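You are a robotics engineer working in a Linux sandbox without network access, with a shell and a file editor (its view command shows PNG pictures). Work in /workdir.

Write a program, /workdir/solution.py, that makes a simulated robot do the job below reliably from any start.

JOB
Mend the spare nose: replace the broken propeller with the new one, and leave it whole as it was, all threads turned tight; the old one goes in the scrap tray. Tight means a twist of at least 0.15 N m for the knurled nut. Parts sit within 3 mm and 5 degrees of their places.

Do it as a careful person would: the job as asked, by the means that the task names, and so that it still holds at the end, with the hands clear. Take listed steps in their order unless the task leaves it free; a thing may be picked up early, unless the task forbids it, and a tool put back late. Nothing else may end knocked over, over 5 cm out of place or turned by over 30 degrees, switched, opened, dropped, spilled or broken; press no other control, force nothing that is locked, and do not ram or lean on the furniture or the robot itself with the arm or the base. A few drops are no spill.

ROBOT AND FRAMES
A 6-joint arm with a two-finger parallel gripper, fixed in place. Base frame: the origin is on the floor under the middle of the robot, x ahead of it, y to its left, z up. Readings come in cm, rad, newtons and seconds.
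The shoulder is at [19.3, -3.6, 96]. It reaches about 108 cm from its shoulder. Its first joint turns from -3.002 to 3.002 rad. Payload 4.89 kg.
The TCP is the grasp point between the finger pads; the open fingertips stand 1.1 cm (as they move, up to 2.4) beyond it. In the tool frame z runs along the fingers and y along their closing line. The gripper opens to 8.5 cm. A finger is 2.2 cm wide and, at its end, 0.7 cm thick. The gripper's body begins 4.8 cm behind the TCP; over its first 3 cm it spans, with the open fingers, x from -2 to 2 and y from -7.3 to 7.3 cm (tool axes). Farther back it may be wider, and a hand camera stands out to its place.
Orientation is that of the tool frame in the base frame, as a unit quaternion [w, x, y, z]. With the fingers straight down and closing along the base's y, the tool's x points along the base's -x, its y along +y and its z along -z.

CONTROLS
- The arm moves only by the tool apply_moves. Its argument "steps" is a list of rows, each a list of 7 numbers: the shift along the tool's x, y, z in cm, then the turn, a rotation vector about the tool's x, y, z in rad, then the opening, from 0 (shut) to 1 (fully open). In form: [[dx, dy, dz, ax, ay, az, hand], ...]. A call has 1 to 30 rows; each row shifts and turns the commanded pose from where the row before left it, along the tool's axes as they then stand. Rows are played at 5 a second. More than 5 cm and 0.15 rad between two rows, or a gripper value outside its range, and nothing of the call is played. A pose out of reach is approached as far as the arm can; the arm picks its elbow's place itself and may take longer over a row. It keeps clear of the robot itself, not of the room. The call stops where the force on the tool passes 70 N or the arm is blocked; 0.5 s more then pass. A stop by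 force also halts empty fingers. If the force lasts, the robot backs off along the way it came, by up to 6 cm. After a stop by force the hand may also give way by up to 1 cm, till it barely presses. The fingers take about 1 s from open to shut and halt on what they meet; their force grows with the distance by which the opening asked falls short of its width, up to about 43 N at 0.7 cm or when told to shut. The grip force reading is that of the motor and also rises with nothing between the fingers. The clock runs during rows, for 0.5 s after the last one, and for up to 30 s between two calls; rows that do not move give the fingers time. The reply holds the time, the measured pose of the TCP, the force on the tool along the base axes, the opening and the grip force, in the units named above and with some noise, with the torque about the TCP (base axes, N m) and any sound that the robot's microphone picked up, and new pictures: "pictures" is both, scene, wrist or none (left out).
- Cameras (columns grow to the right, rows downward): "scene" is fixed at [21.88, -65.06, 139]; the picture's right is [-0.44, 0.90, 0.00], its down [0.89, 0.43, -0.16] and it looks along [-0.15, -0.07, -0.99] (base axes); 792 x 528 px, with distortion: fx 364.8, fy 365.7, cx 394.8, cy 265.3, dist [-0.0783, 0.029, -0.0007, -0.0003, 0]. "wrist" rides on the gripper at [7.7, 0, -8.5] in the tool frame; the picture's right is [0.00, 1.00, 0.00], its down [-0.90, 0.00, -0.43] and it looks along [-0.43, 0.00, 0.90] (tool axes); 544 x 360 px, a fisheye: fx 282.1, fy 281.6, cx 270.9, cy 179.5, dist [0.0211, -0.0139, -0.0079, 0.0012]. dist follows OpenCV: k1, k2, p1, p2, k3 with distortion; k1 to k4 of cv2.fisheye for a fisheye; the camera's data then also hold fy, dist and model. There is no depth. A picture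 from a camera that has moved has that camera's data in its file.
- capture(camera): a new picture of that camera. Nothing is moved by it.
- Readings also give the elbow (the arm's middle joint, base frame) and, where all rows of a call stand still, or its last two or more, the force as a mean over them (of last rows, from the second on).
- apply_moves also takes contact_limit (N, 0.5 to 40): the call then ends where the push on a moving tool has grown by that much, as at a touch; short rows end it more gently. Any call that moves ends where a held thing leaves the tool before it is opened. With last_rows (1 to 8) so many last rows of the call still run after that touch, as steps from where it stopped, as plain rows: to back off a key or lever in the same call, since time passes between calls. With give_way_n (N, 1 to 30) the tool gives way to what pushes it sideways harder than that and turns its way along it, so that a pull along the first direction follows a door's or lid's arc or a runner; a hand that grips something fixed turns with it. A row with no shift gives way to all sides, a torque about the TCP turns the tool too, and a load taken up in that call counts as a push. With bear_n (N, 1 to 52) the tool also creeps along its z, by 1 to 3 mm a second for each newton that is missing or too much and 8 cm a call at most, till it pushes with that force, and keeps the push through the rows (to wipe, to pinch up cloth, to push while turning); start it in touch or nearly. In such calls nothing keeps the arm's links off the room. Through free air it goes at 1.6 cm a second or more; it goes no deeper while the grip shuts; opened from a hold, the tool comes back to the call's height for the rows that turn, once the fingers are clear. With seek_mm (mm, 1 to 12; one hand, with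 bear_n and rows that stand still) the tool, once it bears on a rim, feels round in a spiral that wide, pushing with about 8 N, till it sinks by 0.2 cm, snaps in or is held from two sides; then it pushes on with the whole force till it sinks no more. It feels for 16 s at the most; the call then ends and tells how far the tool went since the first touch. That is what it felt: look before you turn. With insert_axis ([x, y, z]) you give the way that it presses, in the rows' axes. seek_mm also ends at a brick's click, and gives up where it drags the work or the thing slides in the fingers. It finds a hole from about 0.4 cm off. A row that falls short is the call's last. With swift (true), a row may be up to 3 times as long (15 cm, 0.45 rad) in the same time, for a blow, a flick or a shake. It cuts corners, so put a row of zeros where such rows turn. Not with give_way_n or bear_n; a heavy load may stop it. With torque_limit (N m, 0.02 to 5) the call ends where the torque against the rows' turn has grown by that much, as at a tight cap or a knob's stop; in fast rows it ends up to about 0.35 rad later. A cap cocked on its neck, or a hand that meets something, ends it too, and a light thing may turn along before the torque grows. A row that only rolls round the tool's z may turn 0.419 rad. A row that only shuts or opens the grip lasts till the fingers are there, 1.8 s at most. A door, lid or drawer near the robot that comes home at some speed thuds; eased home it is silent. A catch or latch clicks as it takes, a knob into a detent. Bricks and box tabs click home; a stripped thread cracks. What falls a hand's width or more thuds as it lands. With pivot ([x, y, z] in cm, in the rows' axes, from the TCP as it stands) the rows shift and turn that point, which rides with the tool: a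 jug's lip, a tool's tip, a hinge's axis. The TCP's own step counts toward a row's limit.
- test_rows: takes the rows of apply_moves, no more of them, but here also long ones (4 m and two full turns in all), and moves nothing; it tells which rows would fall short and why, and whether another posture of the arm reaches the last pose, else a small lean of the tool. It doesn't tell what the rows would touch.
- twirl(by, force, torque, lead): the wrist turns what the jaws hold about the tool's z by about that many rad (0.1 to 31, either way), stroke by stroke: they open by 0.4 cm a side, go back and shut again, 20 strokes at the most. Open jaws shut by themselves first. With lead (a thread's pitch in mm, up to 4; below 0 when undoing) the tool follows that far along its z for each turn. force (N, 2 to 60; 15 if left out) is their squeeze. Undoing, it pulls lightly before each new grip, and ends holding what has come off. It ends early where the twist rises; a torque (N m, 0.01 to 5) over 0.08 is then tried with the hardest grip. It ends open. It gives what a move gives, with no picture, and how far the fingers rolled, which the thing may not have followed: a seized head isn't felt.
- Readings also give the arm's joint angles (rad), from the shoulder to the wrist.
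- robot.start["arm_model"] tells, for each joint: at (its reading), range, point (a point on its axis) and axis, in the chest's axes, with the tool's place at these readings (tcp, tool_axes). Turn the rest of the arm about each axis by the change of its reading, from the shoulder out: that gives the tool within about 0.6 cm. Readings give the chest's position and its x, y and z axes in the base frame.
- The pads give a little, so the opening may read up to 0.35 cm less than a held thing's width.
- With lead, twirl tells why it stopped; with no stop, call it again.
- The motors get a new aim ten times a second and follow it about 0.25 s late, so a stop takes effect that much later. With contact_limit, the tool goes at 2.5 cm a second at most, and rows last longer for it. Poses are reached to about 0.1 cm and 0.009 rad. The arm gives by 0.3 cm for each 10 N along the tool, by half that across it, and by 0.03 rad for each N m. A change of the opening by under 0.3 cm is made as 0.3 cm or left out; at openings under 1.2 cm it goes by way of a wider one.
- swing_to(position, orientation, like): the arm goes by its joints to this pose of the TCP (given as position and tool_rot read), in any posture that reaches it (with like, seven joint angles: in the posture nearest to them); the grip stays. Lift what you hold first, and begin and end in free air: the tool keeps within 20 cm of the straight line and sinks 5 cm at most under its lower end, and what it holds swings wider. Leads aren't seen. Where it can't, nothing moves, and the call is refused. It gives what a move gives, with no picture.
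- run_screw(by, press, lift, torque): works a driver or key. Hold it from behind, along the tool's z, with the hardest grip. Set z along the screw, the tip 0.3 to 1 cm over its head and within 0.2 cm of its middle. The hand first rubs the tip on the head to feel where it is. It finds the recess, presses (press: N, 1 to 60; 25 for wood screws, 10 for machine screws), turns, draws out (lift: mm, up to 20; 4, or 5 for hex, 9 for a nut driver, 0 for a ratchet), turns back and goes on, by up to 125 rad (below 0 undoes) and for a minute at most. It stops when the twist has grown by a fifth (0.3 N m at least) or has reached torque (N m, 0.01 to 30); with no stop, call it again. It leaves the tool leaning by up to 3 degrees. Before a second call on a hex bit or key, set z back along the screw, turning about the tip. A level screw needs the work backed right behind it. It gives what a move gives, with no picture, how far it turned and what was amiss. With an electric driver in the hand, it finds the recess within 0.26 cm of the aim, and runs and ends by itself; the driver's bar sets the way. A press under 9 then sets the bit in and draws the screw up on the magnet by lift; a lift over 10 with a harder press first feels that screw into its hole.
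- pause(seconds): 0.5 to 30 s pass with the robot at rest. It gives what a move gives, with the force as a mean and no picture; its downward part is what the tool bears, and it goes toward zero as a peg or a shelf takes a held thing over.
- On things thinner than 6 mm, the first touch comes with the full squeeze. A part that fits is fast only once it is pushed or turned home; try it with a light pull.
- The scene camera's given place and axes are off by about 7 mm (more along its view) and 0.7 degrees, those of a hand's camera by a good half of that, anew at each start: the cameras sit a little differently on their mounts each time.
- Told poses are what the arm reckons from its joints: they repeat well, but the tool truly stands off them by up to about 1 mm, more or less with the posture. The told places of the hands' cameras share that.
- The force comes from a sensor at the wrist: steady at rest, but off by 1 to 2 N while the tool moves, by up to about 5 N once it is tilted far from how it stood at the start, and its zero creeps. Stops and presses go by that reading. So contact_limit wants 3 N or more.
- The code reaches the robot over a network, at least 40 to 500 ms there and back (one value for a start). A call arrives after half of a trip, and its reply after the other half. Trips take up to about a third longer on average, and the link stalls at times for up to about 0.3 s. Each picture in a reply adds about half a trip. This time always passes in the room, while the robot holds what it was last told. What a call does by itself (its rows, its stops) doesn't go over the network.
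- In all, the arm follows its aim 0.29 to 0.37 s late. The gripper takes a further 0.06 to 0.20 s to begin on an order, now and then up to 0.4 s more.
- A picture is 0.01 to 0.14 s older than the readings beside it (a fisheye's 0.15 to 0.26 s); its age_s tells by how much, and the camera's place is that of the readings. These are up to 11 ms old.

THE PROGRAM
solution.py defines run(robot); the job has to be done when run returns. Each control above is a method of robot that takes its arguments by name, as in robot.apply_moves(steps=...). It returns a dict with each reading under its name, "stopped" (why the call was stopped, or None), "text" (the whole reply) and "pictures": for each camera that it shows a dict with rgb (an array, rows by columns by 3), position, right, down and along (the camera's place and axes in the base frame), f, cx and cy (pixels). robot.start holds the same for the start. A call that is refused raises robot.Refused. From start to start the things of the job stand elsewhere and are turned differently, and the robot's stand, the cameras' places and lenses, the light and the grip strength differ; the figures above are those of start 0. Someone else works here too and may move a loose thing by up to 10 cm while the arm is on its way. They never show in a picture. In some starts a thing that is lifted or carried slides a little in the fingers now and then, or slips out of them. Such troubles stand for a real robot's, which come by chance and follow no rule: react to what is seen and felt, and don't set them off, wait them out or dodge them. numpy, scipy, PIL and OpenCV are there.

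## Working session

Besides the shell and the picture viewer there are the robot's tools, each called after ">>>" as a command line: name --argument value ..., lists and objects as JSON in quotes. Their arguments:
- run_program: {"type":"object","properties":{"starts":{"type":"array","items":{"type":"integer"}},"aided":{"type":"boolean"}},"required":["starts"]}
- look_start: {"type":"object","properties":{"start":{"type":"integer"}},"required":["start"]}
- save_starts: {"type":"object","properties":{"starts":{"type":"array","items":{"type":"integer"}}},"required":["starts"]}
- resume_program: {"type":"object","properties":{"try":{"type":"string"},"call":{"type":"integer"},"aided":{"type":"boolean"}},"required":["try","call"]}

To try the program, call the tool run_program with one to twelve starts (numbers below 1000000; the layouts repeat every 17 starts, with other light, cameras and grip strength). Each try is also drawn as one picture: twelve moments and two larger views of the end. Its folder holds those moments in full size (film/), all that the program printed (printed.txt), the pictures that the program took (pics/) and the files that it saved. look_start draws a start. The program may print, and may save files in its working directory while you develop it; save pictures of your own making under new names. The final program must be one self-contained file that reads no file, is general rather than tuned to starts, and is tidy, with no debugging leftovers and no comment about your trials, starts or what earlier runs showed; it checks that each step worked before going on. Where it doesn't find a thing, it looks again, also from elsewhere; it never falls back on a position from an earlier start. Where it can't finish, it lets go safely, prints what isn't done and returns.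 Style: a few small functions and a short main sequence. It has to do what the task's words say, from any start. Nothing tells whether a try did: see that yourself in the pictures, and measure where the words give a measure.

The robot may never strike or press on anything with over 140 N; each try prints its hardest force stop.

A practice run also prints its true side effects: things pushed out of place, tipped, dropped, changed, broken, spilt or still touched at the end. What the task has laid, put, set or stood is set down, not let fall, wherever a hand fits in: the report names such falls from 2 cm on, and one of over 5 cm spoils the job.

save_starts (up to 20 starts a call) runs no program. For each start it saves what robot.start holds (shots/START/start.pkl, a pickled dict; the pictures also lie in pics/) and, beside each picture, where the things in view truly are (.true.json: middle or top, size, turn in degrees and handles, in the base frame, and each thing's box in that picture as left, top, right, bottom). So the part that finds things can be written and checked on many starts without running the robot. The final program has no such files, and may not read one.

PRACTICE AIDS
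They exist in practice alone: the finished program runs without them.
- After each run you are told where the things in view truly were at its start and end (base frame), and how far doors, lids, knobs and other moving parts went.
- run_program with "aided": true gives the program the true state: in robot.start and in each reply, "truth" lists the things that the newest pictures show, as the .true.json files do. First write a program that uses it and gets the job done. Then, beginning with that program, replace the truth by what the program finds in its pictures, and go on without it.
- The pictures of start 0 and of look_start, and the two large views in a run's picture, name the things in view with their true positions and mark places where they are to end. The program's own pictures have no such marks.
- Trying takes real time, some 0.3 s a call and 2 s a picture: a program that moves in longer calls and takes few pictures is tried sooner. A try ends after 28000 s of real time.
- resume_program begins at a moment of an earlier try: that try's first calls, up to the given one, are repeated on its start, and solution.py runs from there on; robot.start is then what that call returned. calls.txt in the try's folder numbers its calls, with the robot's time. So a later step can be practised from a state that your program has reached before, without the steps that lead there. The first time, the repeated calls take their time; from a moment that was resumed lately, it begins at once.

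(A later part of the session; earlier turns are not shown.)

>>> run_program --starts '[115,116,117]' --aided true

```text
start 115: the program ran to its end; ended at 246 s after 149 calls; force stops 0; side effects: none; picture: runs/024_start115/film.png
truly, at the start (base frame, cm): new propeller middle [24.0, -60.7, 76.5], turned -45.0 degrees; spinner cone middle [16.9, -74.9, 86.8], turned -135.0 degrees; broken propeller middle [15.9, -75.8, 83.9], turned -135.0 degrees; scrap tray top [-2.5, -84.4, 74.4], turned -139.0 degrees; brown carton back bottom flap middle [41.5, -28.5, 75.0], turned to 0.0 degrees (shut 90.0, open 0.0); brown carton right bottom flap middle [39.9, -30.7, 74.4], turned to -0.0 degrees (shut 90.0, open 0.0); brown carton back wall middle [47.1, -34.1, 75.0], turned to 178.0 degrees (shut 90.0, open 0.0); brown carton right wall middle [45.2, -36.0, 74.4], turned to 2.0 degrees (shut 90.0, open 0.0); red tape gun middle [33.7, -51.5, 76.9], turned -43.0 degrees; brown carton right top flap middle [50.5, -41.3, 74.4], turned to -0.0 degrees (shut 90.0, open 0.0); brown carton back top flap middle [52.7, -39.6, 75.0], turned to 0.0 degrees (shut 90.0, open 0.0); brown carton front bottom flap middle [51.1, -18.9, 74.2], turned to 0.0 degrees (shut 90.0, open 0.0); brown carton left bottom flap middle [53.3, -17.2, 74.8], turned to 0.0 degrees (shut 90.0, open 0.0); brown carton left wall middle [58.6, -22.6, 74.8], turned to 2.0 degrees (shut 90.0, open 0.0); brown carton front top flap middle [62.3, -30.1, 74.2], turned to 0.0 degrees (shut 90.0, open 0.0); brown carton left top flap middle [63.9, -27.9, 74.8], turned to 0.0 degrees (shut 90.0, open 0.0)
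truly, at the end (base frame, cm): new propeller middle [24.0, -60.7, 76.5], turned -45.0 degrees; thick washer middle [16.9, -74.9, 84.7], turned -135.0 degrees; knurled nut middle [16.9, -74.9, 85.6], turned -135.0 degrees; spinner cone middle [-3.1, -62.7, 75.7], turned -169.0 degrees; broken propeller middle [15.9, -75.8, 83.9], turned -135.0 degrees; scrap tray top [-2.5, -84.4, 74.4], turned -139.0 degrees; red tape gun middle [33.7, -51.5, 76.9], turned -43.0 degrees; scrap tray middle [-2.5, -84.4, 75.3], turned -139.0 degrees
truly, parts that move: brown carton back bottom flap turns from 90 (shut) to 0 (open) degrees: 0 at the start, 0 to 0 on the way, 0 at the end; brown carton right bottom flap turns from 90 (shut) to 0 (open) degrees: -0 at the start, -0 to -0 on the way, -0 at the end; brown carton back wall turns from 90 (shut) to 0 (open) degrees: 178 at the start, 178 to 178 on the way, 178 at the end; brown carton right wall turns from 90 (shut) to 0 (open) degrees: 2 at the start, 2 to 2 on the way, 2 at the end; brown carton right top flap turns from 90 (shut) to 0 (open) degrees: -0 at the start, -0 to -0 on the way, -0 at the end; brown carton back top flap turns from 90 (shut) to 0 (open) degrees: 0 at the start, 0 to 0 on the way, 0 at the end; brown carton front bottom flap turns from 90 (shut) to 0 (open) degrees: 0 at the start, 0 to 0 on the way, 0 at the end; brown carton left bottom flap turns from 90 (shut) to 0 (open) degrees: 0 at the start, 0 to 0 on the way, 0 at the end
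[47] DROPPED spinner cone u -22.7 v -5.6 z [72.3, 79.1] tilt 119 yaw -169.0
[57] spinner cone: the arm did not get there
[68] spinner cone: the arm did not get there
[79] spinner cone: the arm did not get there
[90] spinner cone: the arm did not get there
[101] spinner cone: the arm did not get there
[112] spinner cone: the arm did not get there
[123] spinner cone: the arm did not get there
[134] spinner cone: the arm did not get there
[145] spinner cone: the arm did not get there
[146] FAILED gave up on the spinner cone

start 116: the program ran to its end; ended at 158 s after 84 calls; force stops 0; side effects: prop spinner on the floor; picture: runs/024_start116/film.png
truly, at the start (base frame, cm): new propeller middle [27.5, -64.3, 76.5], turned -45.0 degrees; spinner cone middle [20.4, -78.4, 86.8], turned -135.0 degrees; broken propeller middle [19.5, -79.4, 83.9], turned -135.0 degrees; scrap tray top [13.5, -91.9, 74.4], turned -131.0 degrees; brown carton back wall middle [50.7, -37.6, 75.0], turned to 178.0 degrees (shut 90.0, open 0.0); brown carton back bottom flap middle [45.1, -32.0, 75.0], turned to 0.0 degrees (shut 90.0, open 0.0); brown carton back top flap middle [56.3, -43.2, 75.0], turned to 0.0 degrees (shut 90.0, open 0.0); brown carton front bottom flap middle [54.6, -22.4, 74.2], turned to 0.0 degrees (shut 90.0, open 0.0); red tape gun middle [37.2, -55.0, 76.9], turned -43.0 degrees; brown carton left wall middle [62.2, -26.1, 74.8], turned to 2.0 degrees (shut 90.0, open 0.0); brown carton left bottom flap middle [56.8, -20.8, 74.8], turned to 0.0 degrees (shut 90.0, open 0.0); brown carton front top flap middle [65.8, -33.6, 74.2], turned to 0.0 degrees (shut 90.0, open 0.0); brown carton left top flap middle [67.5, -31.4, 74.8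], turned to 0.0 degrees (shut 90.0, open 0.0)
truly, at the end (base frame, cm): new propeller middle [27.5, -64.3, 76.5], turned -45.0 degrees; knurled nut middle [20.4, -78.4, 85.6], turned -135.0 degrees; spinner cone middle [-70.6, -1.7, 1.7], turned -11.0 degrees; broken propeller middle [19.5, -79.4, 83.9], turned -135.0 degrees; scrap tray top [13.5, -91.9, 74.4], turned -131.0 degrees; red tape gun middle [37.2, -55.0, 76.9], turned -43.0 degrees; scrap tray middle [13.5, -91.9, 75.3], turned -131.0 degrees
truly, parts that move: brown carton back wall turns from 90 (shut) to 0 (open) degrees: 178 at the start, 178 to 178 on the way, 178 at the end; brown carton back bottom flap turns from 90 (shut) to 0 (open) degrees: 0 at the start, 0 to 0 on the way, 0 at the end; brown carton back top flap turns from 90 (shut) to 0 (open) degrees: 0 at the start, 0 to 0 on the way, 0 at the end; brown carton front bottom flap turns from 90 (shut) to 0 (open) degrees: 0 at the start, 0 to 0 on the way, 0 at the end; brown carton left wall turns from 90 (shut) to 0 (open) degrees: 2 at the start, 2 to 2 on the way, 2 at the end; brown carton left bottom flap turns from 90 (shut) to 0 (open) degrees: 0 at the start, 0 to 0 on the way, 0 at the end; brown carton front top flap turns from 90 (shut) to 0 (open) degrees: 0 at the start, 0 to 0 on the way, 0 at the end; brown carton left top flap turns from 90 (shut) to 0 (open) degrees: 0 at the start, 0 to 0 on the way, 0 at the end
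[51] DROPPED spinner cone u -118.6 v -10.7 z [-1.6, 5.0] tilt 119 yaw -11.0
[81] FAILED the spinner cone is nowhere to be seen

start 117: the program ran to its end; ended at 922 s after 510 calls; force stops 0; side effects: none; picture: runs/024_start117/film.png
truly, at the start (base frame, cm): new propeller middle [27.5, -71.4, 76.5], turned -45.0 degrees; spinner cone middle [20.4, -85.5, 86.8], turned -135.0 degrees; broken propeller middle [19.5, -86.4, 83.9], turned -135.0 degrees; scrap tray top [6.9, -97.5, 74.4], turned -130.0 degrees; red tape gun middle [37.2, -62.1, 76.9], turned -43.0 degrees; brown carton right bottom flap middle [43.4, -41.3, 74.4], turned to -0.0 degrees (shut 90.0, open 0.0); brown carton back bottom flap middle [45.1, -39.1, 75.0], turned to 0.0 degrees (shut 90.0, open 0.0); brown carton right wall middle [48.7, -46.6, 74.4], turned to 2.0 degrees (shut 90.0, open 0.0); brown carton back wall middle [50.7, -44.7, 75.0], turned to 178.0 degrees (shut 90.0, open 0.0)
truly, at the end (base frame, cm): new propeller middle [27.5, -71.4, 76.5], turned -45.0 degrees; knurled nut middle [20.4, -85.5, 85.6], turned -135.0 degrees; spinner cone middle [15.1, -78.7, 75.7], turned 103.0 degrees; broken propeller middle [19.3, -86.3, 83.9], turned -144.0 degrees; scrap tray top [6.9, -97.5, 74.4], turned -130.0 degrees; red tape gun middle [37.2, -62.1, 76.9], turned -43.0 degrees; scrap tray middle [6.9, -97.5, 75.3], turned -130.0 degrees
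truly, parts that move: brown carton right bottom flap turns from 90 (shut) to 0 (open) degrees: -0 at the start, -0 to -0 on the way, -0 at the end; brown carton back bottom flap turns from 90 (shut) to 0 (open) degrees: 0 at the start, 0 to 0 on the way, 0 at the end; brown carton right wall turns from 90 (shut) to 0 (open) degrees: 2 at the start, 2 to 2 on the way, 2 at the end; brown carton back wall turns from 90 (shut) to 0 (open) degrees: 178 at the start, 178 to 178 on the way, 178 at the end; brown carton right top flap turns from 90 (shut) to 0 (open) degrees: -0 at the start, -0 to -0 on the way, -0 at the end; brown carton back top flap turns from 90 (shut) to 0 (open) degrees: 0 at the start, 0 to 0 on the way, 0 at the end
[56] DROPPED spinner cone u -10.1 v -7.9 z [72.5, 78.9] tilt 119 yaw -126.0
[118]    recovered in 62 u -14.5 v -6.2 z [74.8, 79.3] tilt 0 yaw -22.0
[144] DROPPED spinner cone u -9.3 v -1.4 z [72.2, 79.2] tilt 119 yaw 24.0
[207]    recovered in 63 u -14.5 v -5.4 z [74.8, 79.3] tilt 0 yaw -55.0
[233] DROPPED spinner cone u -8.6 v -3.3 z [72.4, 78.9] tilt 119 yaw 122.0
[325]    recovered in 92 u -14.3 v -6.1 z [74.8, 79.3] tilt 0 yaw -20.0
[350] DROPPED spinner cone u -8.6 v 1.1 z [72.4, 79.0] tilt 122 yaw 103.0
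[366] spinner cone: something is in the way of the hand
[383] spinner cone: something is in the way of the hand
[400] spinner cone: something is in the way of the hand
[417] spinner cone: something is in the way of the hand
[434] spinner cone: something is in the way of the hand
[451] spinner cone: something is in the way of the hand
[468] spinner cone: something is in the way of the hand
[485] spinner cone: something is in the way of the hand
[502] spinner cone: something is in the way of the hand
[506] FAILED gave up on the spinner cone
```

```bash
cd /workdir && cat build.sh && wc -l src/*.py && cat src/b_job.py
```

```text
#!/bin/sh
cd /workdir; cat src/a_vision.py src/b_job.py "$@" > solution.py && python3 -m py_compile solution.py && wc -l solution.py
  313 src/a_vision.py
  591 src/b_job.py
  904 total


# ---------------------------------------------------------------- moving

class Arm:
    """The robot's controls in terms of the base frame; notices when the held part is gone."""

    def __init__(self, robot):
        self.robot, self.opening, self.mount, self.held = robot, 1.0, np.zeros(6), None
        self.chest = np.array(robot.start["chest position"]), np.array(robot.start["chest axes"]).T
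        self.base = at(self.chest[0] + self.chest[1] @ robot.start["arm_model"]["point"][0], 0)
        self.read(robot.start)

    def read(self, reply):
        self.place, self.force = np.array(reply["position"], float), np.array(reply["wrist_force"], float)
        self.axes = Rotation.from_quat(np.roll(reply["tool_rot"], -1)).as_matrix()
        self.gap, self.joints, self.twist = reply["finger_gap"], reply["joint angles"], reply["torque"][2]

    def do(self, control, **arguments):
        reply = getattr(self.robot, control)(**arguments)
        self.read(reply)
        if self.held and (self.gap < 0.6 * self.held.width or "left the tool" in reply["text"]):
            self.held = None
            raise Slipped("it slipped out of the fingers")
        return reply

    def stay(self, rows=3, **limits):
        return self.do("apply_moves", steps=[[0, 0, 0, 0, 0, 0, self.opening]] * rows, **limits)

    def set_gap(self, gap):
        self.opening = min(1.0, gap / 8.5)
        self.stay()

    def outward(self, place):
        """The heading at which the wrist's last joint stands in the middle of its range."""
        return bearing(place - self.base) - 0.17

    def easiest(self, heading, place):
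        """The heading or its opposite, whichever turns the wrist less."""
        return self.outward(place) + wrap(heading - self.outward(place), np.pi)

    def rows(self, place, axes, step, angle):
        """Rows that lead round the base to a pose, turning the way that keeps the wrist within its range."""
        aim = self.place - self.axes @ (self.force @ self.axes * [0.015, 0.015, 0.03])   # before the arm gave
        first, last = (np.array([apart(p, self.base), bearing(p - self.base), p[2]]) for p in (aim, place))
        z, w = Rotation.from_matrix(axes @ self.axes.T).as_quat()[2:]
        wrist = self.joints[6] + last[1] - first[1]
        yaw = wrist - wrap(wrist - 2 * np.arctan2(z, w))
        tilt = Rotation.from_matrix(turn(-yaw * UP) @ axes @ self.axes.T).as_rotvec()
        length = np.linalg.norm((last - first) * [1, max(first[0], last[0]), 1])
        poses = []
        for t in np.linspace(0, 1, int(max(length / step, (abs(yaw) + np.linalg.norm(tilt)) / angle)) + 2):
            radius, round_base, height = first + t * (last - first)
            poses.append((at(radius * way(round_base), height), turn(t * yaw * UP) @ turn(t * tilt) @ self.axes))
        return [np.r_[a.T @ (q - p), Rotation.from_matrix(a.T @ b).as_rotvec(), self.opening].tolist()
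                for (p, a), (q, b) in zip(poses, poses[1:])]

    def go(self, place, axes=None, step=None, **limits):
        """Move to a pose; with a contact_limit, tell whether a touch ended the move."""
        axes = self.axes if axes is None else axes
        for tolerance in (0.4, 0.8):
            rows = self.rows(place, axes, step or (2 if self.held else 4), 0.14) + [[0] * 6 + [self.opening]]
            for first in range(0, len(rows), 30):
                if self.do("apply_moves", steps=rows[first:first + 30], **limits)["stopped"] and limits:
                    return True
            askew = Rotation.from_matrix(self.axes.T @ axes).magnitude()
            if max(np.linalg.norm(self.place - place), 10 * askew) < tolerance:
                return False
        raise Trouble("the arm did not get there")

    def creep(self, place):
        return self.go(place, step=0.15, contact_limit=4)

    def reaches(self, place, axes):
        return "fall short" not in self.robot.test_rows(steps=self.rows(place, axes, 20, 0.7))["text"]

    def within_reach(self, place, axes):
        """The place, drawn toward the base as far as need be."""
        while apart(place, self.base) > 70 and not self.reaches(place, axes):
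            place = place - 2 * way(bearing(place - self.base))
        return place

    def look(self, place, heading, pitch=0.0):
        axes = facing(heading, pitch) @ DOWN
        self.go(self.within_reach(place, axes), axes)
        view = View(self.robot.capture(camera="wrist")["pictures"]["wrist"], self.mount)
        if self.held:
            middle = int(view.lens[0, 2])
            view.clear[:, middle - 35:middle + 35] = 0
        return view

    def swing(self, joints):
        """Go by the joints to these angles, if the robot finds a way."""
        model = self.robot.start["arm_model"]
        place, axes = np.array(model["tcp"]), np.array(model["tool_axes"]).T
        for k in reversed(range(len(joints))):
            change = turn(np.array(model["axis"][k]) * (joints[k] - model["at"][k]))
            place, axes = model["point"][k] + change @ (place - model["point"][k]), change @ axes
        try:
            return self.do("swing_to", position=(self.chest[0] + self.chest[1] @ place).tolist(), like=joints,
                           orientation=np.roll(Rotation.from_matrix(self.chest[1] @ axes).as_quat(), 1).tolist())
        except self.robot.Refused:
            return None

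    def raise_elbow(self):
        """An arm that starts leaning back over its base is brought into the usual elbow-up posture."""
        base, wrist = self.joints[0], self.joints[6]
        if abs(wrap(base - bearing(self.place - self.base))) > np.pi / 2:
            ways = product((-0.1, 0.1, -0.3), (1.3, 1.0), (0, 0.4, -0.4), (0, 0.7, -0.7))
            if not any(self.swing([base + aside, lift, 0.0, elbow, lift + elbow, np.pi / 2, wrist + roll])
                       for lift, elbow, aside, roll in ways):
                raise Trouble("the arm cannot change its posture")


# ---------------------------------------------------------------- the work place

class Job:
    """What is known of the work place in this run."""

    def __init__(self, robot):
        self.arm = Arm(robot)
        self.tip = None                  # of the shaft
        self.heading = None              # along the fitted propeller
        self.run = None                  # from the broken propeller's hub to its whole tip
        self.tray = None                 # middle
        self.tray_heading = None
        self.spots = {}                  # part: where to lay it aside, and the heading for that
        self.places = {}                 # part: the middle of its underside, as last known
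        self.seated = {CONE, NUT, WASHER, OLD}
        self.heights = {}                # part: its underside as seen before the repair
        self.grip = None                 # TCP and tool axes in the held part's frame
        self.whole_blade = 0             # whether the held propeller's whole blade is in front (1) or behind (-1)

    @property
    def bench(self):
        return self.tip[2] - NOSE_HEIGHT

    def seat(self, part):
        return self.tip - part.seat * UP

    def over(self, place):
        """The TCP above a place, high enough to pass over the nose."""
        return at(place, self.tip[2] + 6)

    def hand_for(self, foot, frame):
        return foot + frame @ self.grip[0], frame @ self.grip[1]


def nose_guesses(arm):
    """Likely places of the cone: from the scene camera, then from the wrist as it sweeps the bench."""
    z = USUAL_BENCH + NOSE_HEIGHT - 1
    yield from noses(View(arm.robot.capture(camera="scene")["pictures"]["scene"]), z)
    for angle in sorted(np.arange(-1.6, 1.7, 0.53), key=lambda a: abs(a - bearing(arm.place - arm.base))):
        yield from noses(arm.look(at(arm.base + 66 * way(angle), z + 28), angle), z)


def find_nose(arm):
    for guess in nose_guesses(arm):
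        out = arm.outward(guess)
        views = [arm.look(guess + facing(out) @ [-12, side, 25], out) for side in (-6, 6)]
        for points in product(*(noses(view, guess[2])[:2] for view in views)):
            cone, miss = meet(views, points)
            if miss < 0.7 and any(apart(p, cone) < 1 for p in blobs(views[1], "red", cone[2], 9.5, 16)):
                return cone, views
    raise Trouble("the nose is nowhere to be seen")


def survey(job):
    """Find the nose, check the wrist camera's mount round it, and find the rack, the tray and both propellers."""
    arm = job.arm
    arm.raise_elbow()
    cone, views = find_nose(arm)
    out = arm.outward(cone)
    for back, height, aside, pitch in ((7, 18, 1.1, 0), (7, 18, -0.6, 0), (7, 10, 0.4, 0.5), (0, 9, -1.5, 0),
                                       (0, 9, 1.5, 0)):
        views.append(arm.look(cone + facing(out) @ [-back, 0, height], out + aside, pitch))
    arm.mount = calibrate(views)
    job.tip = cone + (CONE.seat - CONE.mark) * UP
    foot = sight_at_seat(job, CONE).foot
    job.tip, job.heights[CONE] = foot + CONE.seat * UP, foot[2]
    blades = [tip - job.tip for view in views[-2:] for tip in blobs(view, "orange", job.seat(OLD)[2] + 0.6, 0.7, 2)
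              if abs(apart(tip, job.tip) - BLADE) < 0.5]
    rack = rectangle(views[:4], "wood", RACK, at(job.tip, job.bench + RACK[2]), 22)
    if not blades or not rack:
        raise Trouble("the broken propeller or the rack is not to be seen")
    job.run = np.median(blades, 0)
    job.heading = arm.easiest(bearing(job.run), job.tip)
    job.places = {part: job.seat(part) for part in job.seated}
    job.spots = rack_spots(job, views[3], *rack)
    find_tray(job, views[:4], at(job.tip, job.bench + 0.6 * TRAY[2]), 36)
    find(job, NEW)


def rack_spots(job, view, middle, angle):
    """Flat places on the rack, clear of its pegs, for the small parts; the bench before it for a propeller."""
    spots = min(([middle + side * along * way(angle) for along in (-6.2, -1.6, 3.3)] for side in (1, -1)),
                key=lambda row: sum(view.roughness(grid(spot, 1.2, 0.1)) for spot in row))
    front = way(angle + np.pi / 2) * np.sign(way(angle + np.pi / 2) @ (middle - job.tip))
    spots += [at(middle + 5.5 * front + 0.3 * (spots[2] - spots[0]), job.bench)] * 2
    return {part: (spot, job.arm.easiest(angle, spot)) for part, spot in zip((CONE, WASHER, NUT, OLD, NEW), spots)}


def lookouts(job):
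    """Wide views of the work place from several sides."""
    out = job.arm.outward(job.tip)
    for back, aside in ((12, 0.4), (3, 1.6), (3, -1.2), (-4, 0.4), (20, -0.5), (0, 2.6), (0, -2.4)):
        yield job.arm.look(job.tip + facing(out) @ [-back, 0, 19], out + aside)


def find_tray(job, views, near, within):
    more = lookouts(job)
    while views:
        tray = rectangle(views, "black", TRAY, near, within)
        if tray:
            job.tray, job.tray_heading = tray[0], job.arm.easiest(tray[1], tray[0])
            return
        views = list(islice(more, 2))
    raise Lost("the scrap tray is nowhere to be seen")


def sight(job, part, foot):
    """Measure a part that is near `foot` from two sides."""
    arm, seen, blind = job.arm, [], 0
    arm.opening = 1.0
    for aside in (1.57, -1.57, 1.57, 0.4, -0.9, 0.9, -0.4):
        view = arm.look(job.over(foot), arm.outward(foot) + aside)
        found = marks(view, part, foot + part.mark * UP, 11)
        blind += not found
        if blind > 1 + 2 * bool(seen):
            break
        if found and apart(found[0].mean(0), foot) > 3:
            foot, seen = at(found[0].mean(0), foot[2]), []
        elif found:
            seen = seen[-1:] + [(view, found[0])]
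        if found and len(seen) == 2:
            views, (a, b) = zip(*seen)
            ends, misses = zip(*(meet(views, pair) for pair in zip(a, b if apart(a[0], b[0]) < BLADE else b[::-1])))
            middle = np.mean(ends, 0)
            if max(misses) < 0.25 and job.bench - 1 < middle[2] < job.tip[2] + 4 and marks(view, part, middle, 1):
                job.places[part] = middle - part.mark * UP
                return Sighting(job.places[part], ends[0] - middle, views)
    return None


def sight_at_seat(job, part):
    found = sight(job, part, job.seat(part))
    if not found or apart(found.foot, job.tip) > 2:
        raise Trouble(f"the {part.name} is not to be seen on the nose")
    return found


def find(job, part):
    """Measure a part where it was last known, or else wherever the wide views hint at it."""
    def guesses():
        if part in job.places:
            yield job.places[part]
        for view in lookouts(job):
            for level, within in ((at(job.tip, job.bench + 0.7), 32), (job.seat(part), 4)):
                for points in marks(view, part, level + part.mark * UP, within)[:2]:
                    yield at(points.mean(0), level[2])

    refuted = []
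    for guess in guesses():
        if all(np.linalg.norm(guess - other) > 1.5 for other in refuted):
            found = sight(job, part, guess)
            if found:
                return found
            refuted.append(guess)
    raise Lost(f"the {part.name} is nowhere to be seen")


# ---------------------------------------------------------------- taking and laying down

def rise(job):
    """Draw back along the fingers, then go up and bring the hand upright."""
    arm = job.arm
    if arm.place[2] < job.over(arm.place)[2] - 0.5:
        arm.do("apply_moves", steps=[[0, 0, -0.4, 0, 0, 0, arm.opening]] * 10)
        arm.go(arm.within_reach(job.over(arm.place), upright(arm.axes)), upright(arm.axes))


def approach(job, place, axes):
    """Go up, across, and down along the fingers to a pose; tell whether something was touched on the way down."""
    arm = job.arm
    rise(job)
    back = place - min(6, job.over(place)[2] - place[2]) * axes[:, 2]
    arm.go(arm.within_reach(job.over(back), upright(axes)), upright(axes))
    return any(arm.go(p, axes, step=0.5, contact_limit=5) for p in (arm.within_reach(back, axes), place))


def grip_pose(part, foot, heading, pitch=0.0, roll=0.0):
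    """TCP and tool axes at which the fingers hold a part and clear what it lies on."""
    axes = facing(heading, pitch, roll) @ DOWN
    pad = np.array([0.6 * np.sign(pitch), 0, fingertips(part.width)])
    return foot + (part.hold + 0.5 * abs(pitch) + abs(roll) * part.width / 2) * UP - axes @ pad, axes


def grasp(job, part, foot, stance, slope=0.0, feel=False):
    """Shut the fingers on a part; with `feel`, they first touch what it lies on."""
    arm = job.arm
    place, axes = grip_pose(part, foot, *stance)
    arm.set_gap(part.width + 1.5)
    if approach(job, place - 1.5 * axes[:, 2], axes):
        raise Trouble("something is in the way of the hand")
    if arm.creep(place - 0.8 * feel * UP):
        arm.go(arm.place + 0.22 * UP)
    if arm.place[2] > place[2] + 0.8:
        raise Trouble("something is in the way of the fingers")
    arm.set_gap(0)
    if abs(arm.gap - part.width) > 0.15:
        raise Trouble("the fingers did not get hold of it")
    arm.held, frame = part, facing(stance[0], slope)
    job.grip = frame.T @ (place - foot), frame.T @ axes


def release(job):
    arm = job.arm
    arm.held = None
    arm.set_gap(arm.gap + 1.2)
    rise(job)


def lower(job, foot, frame):
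    """Bring the held part down till it rests at about this pose."""
    place, axes = job.hand_for(foot, frame)
    if approach(job, place + 1.5 * UP, axes):
        raise Trouble("something is in the way")
    if not job.arm.creep(place - 1.5 * UP):
        raise Trouble("there is nothing to set it on")


def park(job, part):
    spot, heading = job.spots[part]
    lower(job, spot, facing(heading))
    job.places[part] = spot
    release(job)


def overlap(job, part, place, axes):
    """How deep the hand would cut into the nose, the tray or another part; all are taken as balls."""
    hand = [(7.7, 0, -9.5, 2.5), (0, 0, -17, 4.5), (0, 0, -24, 6)]
    for side, (y, z, radius) in product((-1, 1), ((1.1, 1.3, 0.9), (1.8, -1.5, 1.4), (3.2, -5, 2.2), (0.3, -10, 4))):
        hand.append((0, side * (y + part.width / 2), z, radius))
    things = [(*job.tip - 8.7 * UP, 5.5), (*job.tip - 2 * UP, 2)]
    things += [(*job.places[other] + other.mark * UP, other.width / 2) for other in {CONE, NUT, WASHER} - {part}]
    if job.seated & {OLD, NEW}:
        things += [(*job.seat(NEW) + 0.5 * UP + along * way(job.heading), 1.3) for along in range(-9, 10, 2)]
    for x, y in [*product(np.linspace(-1, 1, 21), (-1, 1)), *product((-1, 1), np.linspace(-1, 1, 9))]:
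        things.append((*job.tray + facing(job.tray_heading) @ [x * TRAY[0] / 2.1, y * TRAY[1] / 2.1, 0.3], 0.8))
    hand, things = np.array(hand), np.array(things)
    distances = np.linalg.norm((place + hand[:, :3] @ axes.T)[:, None] - things[:, :3], axis=2)
    return max(0, (hand[:, 3:] + things[:, 3] - distances).max())


def best_stance(job, part, seen, choices, tried, liked=0.0):
    """The reachable heading, pitch and roll that leave the fingers and the hand most room; new ones come first."""
    pad = grid(np.zeros(3), 1.3, 0.1) * [1, 0.4, 0]
    pads = np.vstack([pad + [0, side * (part.width / 2 + 1), 0.3] for side in (-1, 1)])

    def cost(stance):
        heading, pitch, roll = stance
        clutter = sum(view.roughness(seen.foot + pads @ facing(heading).T) for view in seen.views)
        again = sum(abs(wrap(heading - old[0], np.pi)) < 0.4 and (pitch, roll) == old[1:] for old in tried)
        effort = 2 * abs(pitch - liked) + 2 * abs(roll) + wrap(heading - job.arm.outward(seen.foot)) ** 4 / 50
        return 2 * overlap(job, part, *grip_pose(part, seen.foot, *stance)) + 6 * clutter + 1.5 * again + effort

    for stance in sorted(choices, key=cost):
        place, axes = grip_pose(part, seen.foot, *stance)
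        if job.arm.reaches(place + 2 * UP, axes):
            tried.append(stance)
            return stance
    raise Trouble("it lies out of reach")


def stand_up(job, seen, tried):
    """If the cone lies on its side, take it with its tip toward the camera and tip it onto its base on the rack."""
    base, heading, tilt = cone_pose(seen.views, seen.foot + CONE.mark * UP)
    if not tilt:
        return False
    belly = base + facing(heading, tilt)[:, 2] - 1.4 * UP
    choices = product([heading], (0.45, 0.25, 0, -0.4), [0])
    grasp(job, CONE, belly, best_stance(job, CONE, seen._replace(foot=belly), choices, tried, liked=0.45))
    rise(job)
    spot, poses = job.spots[CONE][0], []
    for aside in (-1.5, 1.5, -1.1, 1.8):                           # leaning sideways keeps the forearm high
        frame = facing(job.arm.outward(spot) + aside, -1.1) @ DOWN @ job.grip[1].T
        poses.append((spot + 1.9 * UP - 1.4 * frame[:, 2], frame))
    poses.sort(key=lambda pose: overlap(job, CONE, *job.hand_for(*pose)))
    lower(job, *next((pose for pose in poses if job.arm.reaches(*job.hand_for(*pose))), poses[0]))
    job.places[CONE] = spot
    release(job)
    return True


def take(job, part, tried):
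    """Get the part into the hand; tell whether it is held squarely."""
    seen = Sighting(job.seat(part), job.run, ()) if part in job.seated else find(job, part)
    if part is CONE and seen.views and stand_up(job, seen, tried):
        return False
    job.seated.discard(part)
    on_shaft = apart(seen.foot, job.tip) < 0.6
    spot, heading = job.spots[part]
    if part in (OLD, NEW):
        choices = product(bearing(seen.run) + np.array([0, np.pi]), (0, 0.35, -0.35), (0, 0.3, -0.3))
    else:
        choices = product(heading + np.arange(24) * np.pi / 12, (0, 0.25, 0.45, -0.45), (0,))
    if on_shaft:
        stance = job.heading + (part in (OLD, NEW)) * wrap(bearing(seen.run) - job.heading, np.pi), 0, 0
    elif part not in (OLD, NEW) and apart(seen.foot, spot) < 0.7:
        stance = heading, 0, 0
    else:
        stance = best_stance(job, part, seen, choices, tried)
    job.whole_blade = np.sign(seen.run @ way(stance[0]))
    slope = 0 if on_shaft else np.arcsin(job.whole_blade * seen.run[2] / BLADE)
    grasp(job, part, seen.foot, stance, slope, feel=part is not CONE and seen.foot[2] < job.bench + 1.3)
    if part is NUT and on_shaft:
        unscrew(job)
    return not any(stance[1:]) and abs(slope) < 0.06


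def move(job, part, put):
    """Take a part and put it; after a mishap, find it and take it afresh."""
    arm, tried = job.arm, []
    for _ in range(9):
        try:
            if arm.held:
                park(job, part)
            if take(job, part, tried) or (arm.held and put in (park, scrap)):
                return put(job, part)
        except Lost:
            raise
        except Trouble as trouble:
            print(f"{part.name}: {trouble}")
            if isinstance(trouble, Slipped):
                job.places[part] = job.seat(part) if apart(arm.place, job.tip) < 1 else at(arm.place, job.bench)
            if not arm.held:
                release(job)
    raise Trouble(f"gave up on the {part.name}")


# ---------------------------------------------------------------- the steps

def measure_shaft(job):
    """See the shaft's axis in the nut, and feel the height of its tip."""
    arm = job.arm
    foot = sight_at_seat(job, NUT).foot
    job.heights[NUT] = foot[2]
    arm.set_gap(0)
    place = at(foot, job.tip[2] + fingertips(0))
    if approach(job, place + 1.2 * UP, facing(job.heading) @ DOWN) or not arm.creep(place - 0.8 * UP):
        raise Trouble("the shaft's tip is not where it was seen")
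    job.tip = at(foot, arm.place[2] - fingertips(0) + 0.05)
    rise(job)


def unscrew(job):
    arm = job.arm
    arm.do("apply_moves", steps=[[0, 0, 0, 0, 0, -0.1, 0]] * 8)   # breaks it loose with the hardest grip
    arm.held = None
    if not any("come off" in arm.do("twirl", by=-25, force=20, lead=-1)["text"] for _ in range(5)):
        raise Trouble("it does not come off its thread")
    arm.held = NUT
    job.tip = at(arm.place, job.tip[2])                            # the fingers have centred on the shaft


def scrap(job, part):
    """Lay the broken propeller lengthwise into the tray, rolling the hand where the tray is far."""
    arm = job.arm
    rise(job)
    out = arm.outward(job.tray)
    views = [arm.look(job.over(job.tray) + 10 * UP, out + aside) for aside in (-1.0, 0.3)]
    find_tray(job, views, job.tray, 14)
    heading = job.tray_heading
    foot = at(job.tray - (0.8 + 1.35 * job.whole_blade) * way(heading), job.bench + 0.4)
    for roll in np.arange(5) * 0.12 * np.sign(wrap(out - heading)):
        frame = facing(heading, 0, roll)
        place, axes = job.hand_for(foot, frame)
        if arm.reaches(place + 3 * UP + way(out), axes):
            break
    lower(job, foot, frame)
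    job.places[part] = foot
    release(job)
    hub, run, _ = find(job, part)
    ends = (np.array([hub + 1.11 * run, hub - 0.82 * run]) - job.tray) @ facing(heading)
    if (abs(ends[:, :2]) > np.array(TRAY[:2]) / 2 - 0.4).any() or hub[2] > job.bench + 1.5:
        raise Trouble("it does not lie in the tray")


def fit(job, part, proud=0.0):
    """Lower the held part onto the shaft, feeling for the hole if need be, till it stands `proud` over its seat."""
    arm = job.arm
    place, axes = job.hand_for(job.seat(part) + proud * UP, facing(job.heading))
    if not approach(job, place + (part.seat - proud + 1) * UP, axes):
        arm.creep(place - 0.7 * UP)
    for reach in (4, 8):
        if arm.place[2] > place[2] + 0.55:
            arm.stay(bear_n=6, seek_mm=reach)
    if abs(arm.place[2] - place[2]) > 0.55:
        raise Trouble("it does not go down the shaft")
    job.places[part] = job.seat(part)


def fit_propeller(job, part):
    fit(job, part)
    release(job)
    for _ in range(4):
        foot, run, _ = sight_at_seat(job, part)
        if abs(foot[2] - job.seat(part)[2]) > 0.5:
            raise Trouble("it does not lie on the backplate")
        askew = wrap(bearing(run) - job.heading, np.pi)
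        if abs(askew) < 0.035:
            job.seated.add(part)
            return
        grasp(job, part, job.seat(part), (job.heading + askew, 0, 0))
        job.arm.go(job.arm.place, facing(job.heading) @ DOWN)
        release(job)
    raise Trouble("it does not stay in line")


def fit_washer(job, part):
    fit(job, part)
    release(job)


def fit_nut(job, part):
    """Run the nut down its thread, then turn it in small steps with the hardest grip till it is tight."""
    arm = job.arm
    fit(job, part, proud=0.6)
    arm.held = None
    if not any("rose to" in arm.do("twirl", by=25, force=20, lead=1, torque=0.3)["text"] for _ in range(5)):
        raise Trouble("it does not run down its thread")
    arm.set_gap(arm.gap)
    arm.go(job.hand_for(job.seat(part), facing(job.heading))[0], facing(job.heading) @ DOWN)
    slack = arm.twist
    arm.set_gap(0)
    for _ in range(40):
        if arm.twist - slack > 0.27:
            break
        arm.do("apply_moves", steps=[[0, 0, 0, 0, 0, 0.015, 0], [0] * 7])
    else:
        raise Trouble("it does not get tight")
    release(job)
    check_height(job, part)


def fit_cone(job, part):
    fit(job, part, proud=0.15)
    if "snap" not in job.arm.stay(8, bear_n=27)["text"]:
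        raise Trouble("it does not snap on")
    job.arm.go(job.arm.place)
    release(job)
    check_height(job, part)


def check_height(job, part):
    if abs(sight_at_seat(job, part).foot[2] - job.heights[part]) > 0.3:
        raise Trouble("it does not sit as low as before")


def withdraw(job):
    """Set down what is still held and take the hand away."""
    with suppress(Trouble, job.arm.robot.Refused):
        if job.arm.held:
            park(job, job.arm.held)
    with suppress(Trouble, job.arm.robot.Refused):
        if job.tip is not None:
            release(job)
            job.arm.look(job.tip + facing(job.arm.outward(job.tip)) @ [-14, 0, 20], job.arm.outward(job.tip))


def run(robot):
    job = Job(robot)
    steps = [("find the nose and its parts", survey),
             ("take the cone off", move, CONE, park),
             ("measure the shaft", measure_shaft),
             ("undo the nut", move, NUT, park),
             ("take the washer off", move, WASHER, park),
             ("lay the broken propeller in the scrap tray", move, OLD, scrap),
             ("fit the new propeller", move, NEW, fit_propeller),
             ("fit the washer", move, WASHER, fit_washer),
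             ("tighten the nut", move, NUT, fit_nut),
             ("snap the cone on", move, CONE, fit_cone)]
    try:
        while steps:
            _, step, *arguments = steps[0]
            step(job, *arguments)
            steps.pop(0)
        print("The nose is mended.")
    except (Trouble, robot.Refused) as trouble:
        print(f"Stopped: {trouble}. Not done: " + "; ".join(step[0] for step in steps))
    withdraw(job)
```

```bash
cd /workdir && cat src/a_vision.py
```

```text
"""Mend the spare nose: cone, nut, washer and broken propeller off; new propeller, washer, nut and cone on.

Lengths are in cm, angles in rad, places in the base frame.
"""
from collections import namedtuple
from contextlib import suppress
from itertools import combinations, islice, product

import cv2
import numpy as np
from scipy.optimize import least_squares
from scipy.spatial.transform import Rotation

# width: across the grip; seat: its underside below the shaft's tip when fitted;
# hold, mark: height over its underside of the fingertips, and of what the camera measures
Part = namedtuple("Part", "name width seat hold mark")
CONE = Part("spinner cone", 3.94, 2.5, 0.6, 1.4)
NUT = Part("knurled nut", 2.38, 1.9, 0.1, 0.8)
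WASHER = Part("washer", 2.08, 2.6, 0.1, 0.7)
OLD = Part("broken propeller", 1.9, 3.6, 0.15, 1.0)
NEW = Part("new propeller", 1.9, 3.6, 0.15, 0.6)
# foot: the middle of a part's underside; run: from a propeller's hub to a whole tip
Sighting = namedtuple("Sighting", "foot run views")
BLADE = 9.1                                   # hub to the middle of an orange tip
CONE_RADIUS, CONE_HEIGHT = 1.85, 4.25
CONE_LYING = 2.08                             # tilt of the cone's axis when it lies on its side
NOSE_HEIGHT = 13.0                            # bench to the shaft's tip
USUAL_BENCH = 75.0                            # only aims the first look
TRAY, RACK = (24.5, 9.5, 2.6), (17.0, 5.2, 0.8)
# hue from, hue to (degrees), least saturation (wood: over the bench's), least brightness
COLOURS = {"red": (-18, 11.5, 0.55, 0.2), "orange": (11.5, 27, 0.52, 0.4), "yellow": (30, 52, 0.8, 0.35),
           "blue": (-170, -120, 0.4, 0.1), "wood": (22, 55, 0.12, 0.55)}
UP = np.array([0.0, 0.0, 1.0])
DOWN = np.diag([-1.0, 1.0, -1.0])             # tool axes: fingers down, camera looking along +x


class Trouble(Exception):
    """A step did not come out as it should."""


class Lost(Trouble):
    """A thing was looked for everywhere, in vain."""


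class Slipped(Trouble):
    """The held part has left the fingers."""


# ---------------------------------------------------------------- geometry

def way(angle):
    return np.stack([np.cos(angle), np.sin(angle), 0.0 * angle], -1)


def bearing(vector):
    return np.arctan2(vector[1], vector[0])


def wrap(angle, period=2 * np.pi):
    return (angle + period / 2) % period - period / 2


def at(point, z):
    return np.array([point[0], point[1], z], float)


def apart(a, b):
    return np.hypot(a[0] - b[0], a[1] - b[1])


def unit(vectors):
    return vectors / np.linalg.norm(vectors, axis=-1, keepdims=True)


def turn(vector):
    return Rotation.from_rotvec(vector).as_matrix()


def facing(heading, pitch=0.0, roll=0.0):
    """Turn to a heading; pitch raises the front, roll the left side."""
    return Rotation.from_euler("ZXY", [heading, roll, -pitch]).as_matrix()


def upright(axes):
    """The nearest tool axes with the fingers straight down."""
    across = np.cross(axes[:, 2], -UP)
    return turn(across / np.sinc(np.arccos(min(1, -axes[2, 2])) / np.pi)) @ axes


def fingertips(gap):
    """How far the fingertips stand beyond the TCP."""
    return np.interp(gap, [0, 2.1, 3.6, 5.3, 8.5], [2.43, 2.4, 2.29, 2.04, 1.1])


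# ---------------------------------------------------------------- seeing

class View:
    """One picture with its camera; `mount` corrects the camera's told place and axes."""

    def __init__(self, picture, mount=np.zeros(6)):
        self.rgb = picture["rgb"]
        self.white = np.percentile(self.rgb.max(2), 80) / 255
        self.clear = np.ones(self.rgb.shape[:2])                   # what the hand does not hide
        self.clear[int(0.57 * len(self.clear)):] = 0
        self.lens = np.array([[picture["f"], 0, picture["cx"]],
                              [0, picture.get("fy", picture["f"]), picture["cy"]], [0, 0, 1.0]])
        self.dist = np.array(picture.get("dist", np.zeros(5)), float)
        self.model = cv2.fisheye if picture.get("model") == "fisheye" else cv2
        axes = np.array([picture["right"], picture["down"], picture["along"]], float).T
        self.told = np.array(picture["position"], float), Rotation.from_matrix(axes).as_matrix()
        self.remount(mount)

    def remount(self, mount):
        self.eye = self.told[0] + self.told[1] @ mount[:3]
        self.axes = self.told[1] @ turn(mount[3:])

    def rays(self, pixels):
        flat = self.model.undistortPoints(np.array(pixels, float).reshape(-1, 1, 2), self.lens, self.dist)[:, 0]
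        return unit(np.c_[flat, np.ones(len(flat))] @ self.axes.T)

    def pixels(self, points):
        local = (np.reshape(points, (-1, 1, 3)) - self.eye) @ self.axes
        local[..., 2] = np.maximum(local[..., 2], 0.01)
        pixels = self.model.projectPoints(local, np.zeros(3), np.zeros(3), self.lens, self.dist)[0]
        return pixels.reshape(*np.shape(points)[:-1], 2).astype(np.float32)

    def on_level(self, pixels, z):
        rays = self.rays(pixels)
        return self.eye + rays * (z - self.eye[2]) / np.minimum(rays[:, 2:], -0.01)

    def sample(self, points, image=None):
        """The picture, or a map of its size, at a 2-D array of points."""
        image = self.rgb if image is None else image
        return cv2.remap(image.astype(np.float32), self.pixels(points), None, cv2.INTER_LINEAR)

    def roughness(self, points):
        """How much the brightness varies over these points: little on a bare, flat patch."""
        return self.sample(points).mean(2).std() / (255 * self.white)

    def mask(self, colour):
        hue, saturation, value = cv2.split(hsv(cv2.GaussianBlur(self.rgb, (0, 0), 0.6)))
        hue = wrap(hue, 360)
        if colour == "black":
            return (value < 0.52 * self.white) & (value * saturation < 0.09)
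        if colour == "light":
            return value > 0.55 * self.white
        first, last, pale, dark = COLOURS[colour]
        if colour == "wood":
            pale += np.percentile(saturation[value > 0.7 * self.white], 30)
        return (first < hue) & (hue < last) & (saturation > pale) & (value > dark * self.white)

    def outlines(self, colour):
        mask = cv2.medianBlur(np.uint8(self.mask(colour)), 3)
        return cv2.findContours(mask, cv2.RETR_EXTERNAL, cv2.CHAIN_APPROX_SIMPLE)[0]


def hsv(rgb):
    return cv2.cvtColor(np.float32(rgb) / 255, cv2.COLOR_RGB2HSV)


def grid(centre, half, step):
    """Level square of points round the centre: rows run with y, columns with x."""
    x, y = np.meshgrid(*[np.arange(-int(half / step), int(half / step) + 1) * step] * 2)
    return centre + np.dstack([x, y, 0 * x])


def meet(views, points):
    """Where the lines of sight to these points meet, and by how much they miss each other."""
    rays = [unit(p - v.eye) for v, p in zip(views, points)]
    across = [np.eye(3) - np.outer(ray, ray) for ray in rays]
    point = np.linalg.solve(sum(across) + 1e-9 * np.eye(3), sum(a @ v.eye for a, v in zip(across, views)))
    return point, max(np.linalg.norm(a @ (point - v.eye)) for a, v in zip(across, views))


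def calibrate(views):
    """The wrist camera's mount that brings the features shared by these views onto their epipolar lines."""
    sift = cv2.SIFT_create(contrastThreshold=0.02, enable_precise_upscale=True)
    features = [sift.detectAndCompute(cv2.cvtColor(v.rgb, cv2.COLOR_RGB2GRAY), None) for v in views]
    pairs = []
    for i, j in zip(*np.triu_indices(len(views), 1)):
        (keys_i, marks_i), (keys_j, marks_j) = features[i], features[j]
        matches = cv2.BFMatcher().knnMatch(marks_i, marks_j, k=2) if min(len(keys_i), len(keys_j)) > 1 else []
        pixels = np.array([keys_i[m.queryIdx].pt + keys_j[m.trainIdx].pt
                           for m, other in matches if m.distance < 0.7 * other.distance]).reshape(-1, 4)
        pixels = pixels[np.linalg.norm(pixels[:, :2] - pixels[:, 2:], axis=1) > 3]   # not the fingers
        if len(pixels):
            a, b = views[i], views[j]
            pairs.append((a, b, a.rays(pixels[:, :2]) @ a.axes, b.rays(pixels[:, 2:]) @ b.axes))

    def errors(mount):
        for view in views:
            view.remount(mount)
        found = [np.zeros(0)]
        for a, b, rays_a, rays_b in pairs:
            rays_a, rays_b = rays_a @ a.axes.T, rays_b @ b.axes.T
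            normal_a, normal_b = np.cross(a.eye - b.eye, rays_a), np.cross(a.eye - b.eye, rays_b)
            found.append(a.lens[0, 0] * (normal_a * rays_b).sum(1) / np.sqrt((normal_a ** 2 + normal_b ** 2).sum(1)))
        return np.concatenate(found)

    mount = np.zeros(6)
    for limit, scale in ((12, 2), (2, 0.4), (1, 0.3)):
        good = abs(errors(mount)) < limit
        mount = least_squares(lambda m: np.r_[errors(m)[good], 0.5 * m[:3], 20 * m[3:]], mount,
                              loss="cauchy", f_scale=scale, x_scale=[1, 1, 1, 0.03, 0.03, 0.03]).x
    if (abs(errors(mount)) < 1).sum() < 100:
        raise Trouble("too little in the pictures to check the camera")
    return mount


def blobs(view, colour, z, least, most):
    """Middles of the compact patches of a colour whose area, taken at height z, lies within the bounds."""
    found = []
    for outline in view.outlines(colour):
        hull = cv2.convexHull(outline)
        if cv2.contourArea(outline) > max(4, 0.6 * cv2.contourArea(hull)):
            moments = cv2.moments(hull)
            point = view.on_level([moments["m10"] / moments["m00"], moments["m01"] / moments["m00"]], z)[0]
            slant = (view.eye[2] - z) / np.linalg.norm(view.eye - point)
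            if least < slant * cv2.contourArea(np.float32(view.on_level(hull, z)[:, :2])) < most:
                found.append(point)
    return found


def noses(view, z):
    """Cone-sized red patches, taken at height z, that have a yellow dome under them; likeliest first."""
    red, yellow = view.mask("red"), view.mask("yellow")
    found = []
    for point in blobs(view, "red", z, 6, 24):
        dome = grid(point - 7.5 * UP, 3, 0.25)
        found.append((view.sample(dome, yellow).sum() / (view.sample(dome, ~red).sum() + 1), point))
    return [point for share, point in sorted(found, key=lambda f: -f[0]) if share > 0.15]


def cone_pose(views, middle):
    """Base, heading (from tip to base) and tilt of the standing or lying cone that fits the red outlines best."""
    normals, offsets = [], []
    for view in views:
        pixel, ahead = view.pixels(middle).tolist(), unit(middle - view.eye)
        rays = view.rays(max(view.outlines("red"), key=lambda outline: cv2.pointPolygonTest(outline, pixel, True)))
        for side in unit(np.cross(way(np.arange(24) * np.pi / 12), ahead)):
            normals.append(unit(side - ahead * max(rays @ side / (rays @ ahead))))
            offsets.append(normals[-1] @ view.eye)
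    heights = np.linspace(0, CONE_HEIGHT, 20)
    radii = CONE_RADIUS * (1 - (heights / CONE_HEIGHT) ** 3) ** 0.5

    def errors(pose, tilt):
        along = (normals @ facing(pose[3], tilt)[:, 2])[:, None]
        return normals @ pose[:3] + (along * heights + np.sqrt(1.0001 - along ** 2) * radii).max(1) - offsets

    fits = [(least_squares(errors, [*middle, heading], args=[tilt], loss="cauchy", f_scale=0.1), tilt)
            for heading, tilt in [(0, 0), *product(range(6), [CONE_LYING])]]
    fit, tilt = min(fits, key=lambda found: found[0].cost)
    return fit.x[:3], fit.x[3], tilt


def rings(view, centre, half, least, brightness=0.0):
    """Middles of grey faces with a washer's rim and hole, on the centre's level; clearest first."""
    step = max(0.04, half / 300)
    points = grid(centre, half + 1.5, step)
    image = cv2.GaussianBlur(view.sample(points), (0, 0), 0.05 / step)
    along_y, along_x = np.gradient(np.log(image + 20), step, axis=(0, 1))
    score = np.zeros(image.shape[:2], np.float32)
    for x, y, _ in way(np.arange(12) * np.pi / 12):
        edge = np.float32(np.minimum(np.linalg.norm(x * along_x + y * along_y, axis=2), 3)) ** 0.5
        for radius, weight in ((1.03, 2), (-1.03, 2), (0.3, 1), (-0.3, 1), (0.67, -2), (-0.67, -2)):
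            shift = np.array([[1, 0, -radius * x / step], [0, 1, -radius * y / step]])
            score += weight / 72 * cv2.warpAffine(edge, shift, edge.shape[::-1])
    _, saturation, value = cv2.split(hsv(cv2.blur(image, (int(1.4 / step),) * 2)))
    score *= (saturation < 0.4) & (value > brightness * view.white) & (view.sample(points, view.clear) > 0.5)
    peaks = (score > least) & (score == cv2.dilate(score, np.ones((int(2 / step),) * 2)))
    return list(points[peaks][np.argsort(-score[peaks])])


def rectangle(views, colour, size, centre, half, step=0.25):
    """Middle and direction of the best match for a box of this colour and size on the light bench, or None."""
    points = grid(centre, half + size[0] / 2, step)
    votes, seen = 0, 1e-3
    for view in views:
        box = view.mask(colour)
        votes = votes + view.sample(points, view.clear * np.where(box, 1, -1 * view.mask("light")))
        seen = seen + view.sample(points, view.clear)
    around, matches = grid(np.zeros(3), size[0] / 2 + 3, step), []
    for angle in np.radians(np.arange(0, 180, 1.5)):
        out = np.maximum(abs(around @ way(angle)) - size[0] / 2, abs(around @ way(angle + np.pi / 2)) - size[1] / 2)
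        inside = np.clip(0.5 - out / step, 0, 1)
        border = (out < 1.5) * (1 - inside)
        score = cv2.filter2D(votes / seen, -1, inside / inside.sum() - border / border.sum(), borderType=0)
        score[apart(points.T, centre).T > half] = 0
        matches.append((score.max() / 2, points.reshape(-1, 3)[score.argmax()], angle))
    score, middle, angle = max(matches, key=lambda match: match[0])
    return (middle, angle) if score > 0.55 else None


def marks(view, part, near, within):
    """Where a part may be in this view, nearest first: its middle, or a propeller's two ends."""
    z = near[2]
    if part is CONE:
        found = [[p] for p in blobs(view, "red", z, 8, 20)]
    elif part is NUT:
        found = [[p] for p in blobs(view, "blue", z, 2.3, 7)]
    elif part is WASHER:
        found = [[p] for p in rings(view, near, within, 0.75, brightness=0.45)[:2]]
    else:
        tips = [p for p in blobs(view, "orange", z, 0.45, 2.6) if apart(p, near) < within + BLADE]
        found = [[a, b] for a, b in combinations(tips, 2) if abs(apart(a, b) - 2 * BLADE) < 1.5]
        hubs = [[tip, hub] for tip in tips for hub in rings(view, tip, BLADE, 0.6)[:3]
                if abs(apart(tip, hub) - BLADE) < 0.8]
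        if part is OLD:
            found = [[tip, 2 * hub - tip] for tip, hub in hubs if all(apart(2 * hub - tip, p) > 2 for p in tips)]
        else:
            found = [pair for pair in found if any(apart(np.mean(pair, 0), hub) < 1.5 for _, hub in hubs)]
    found = [np.array(points) for points in found if apart(np.mean(points, 0), near) < within]
    return sorted(found, key=lambda points: apart(points.mean(0), near))
```

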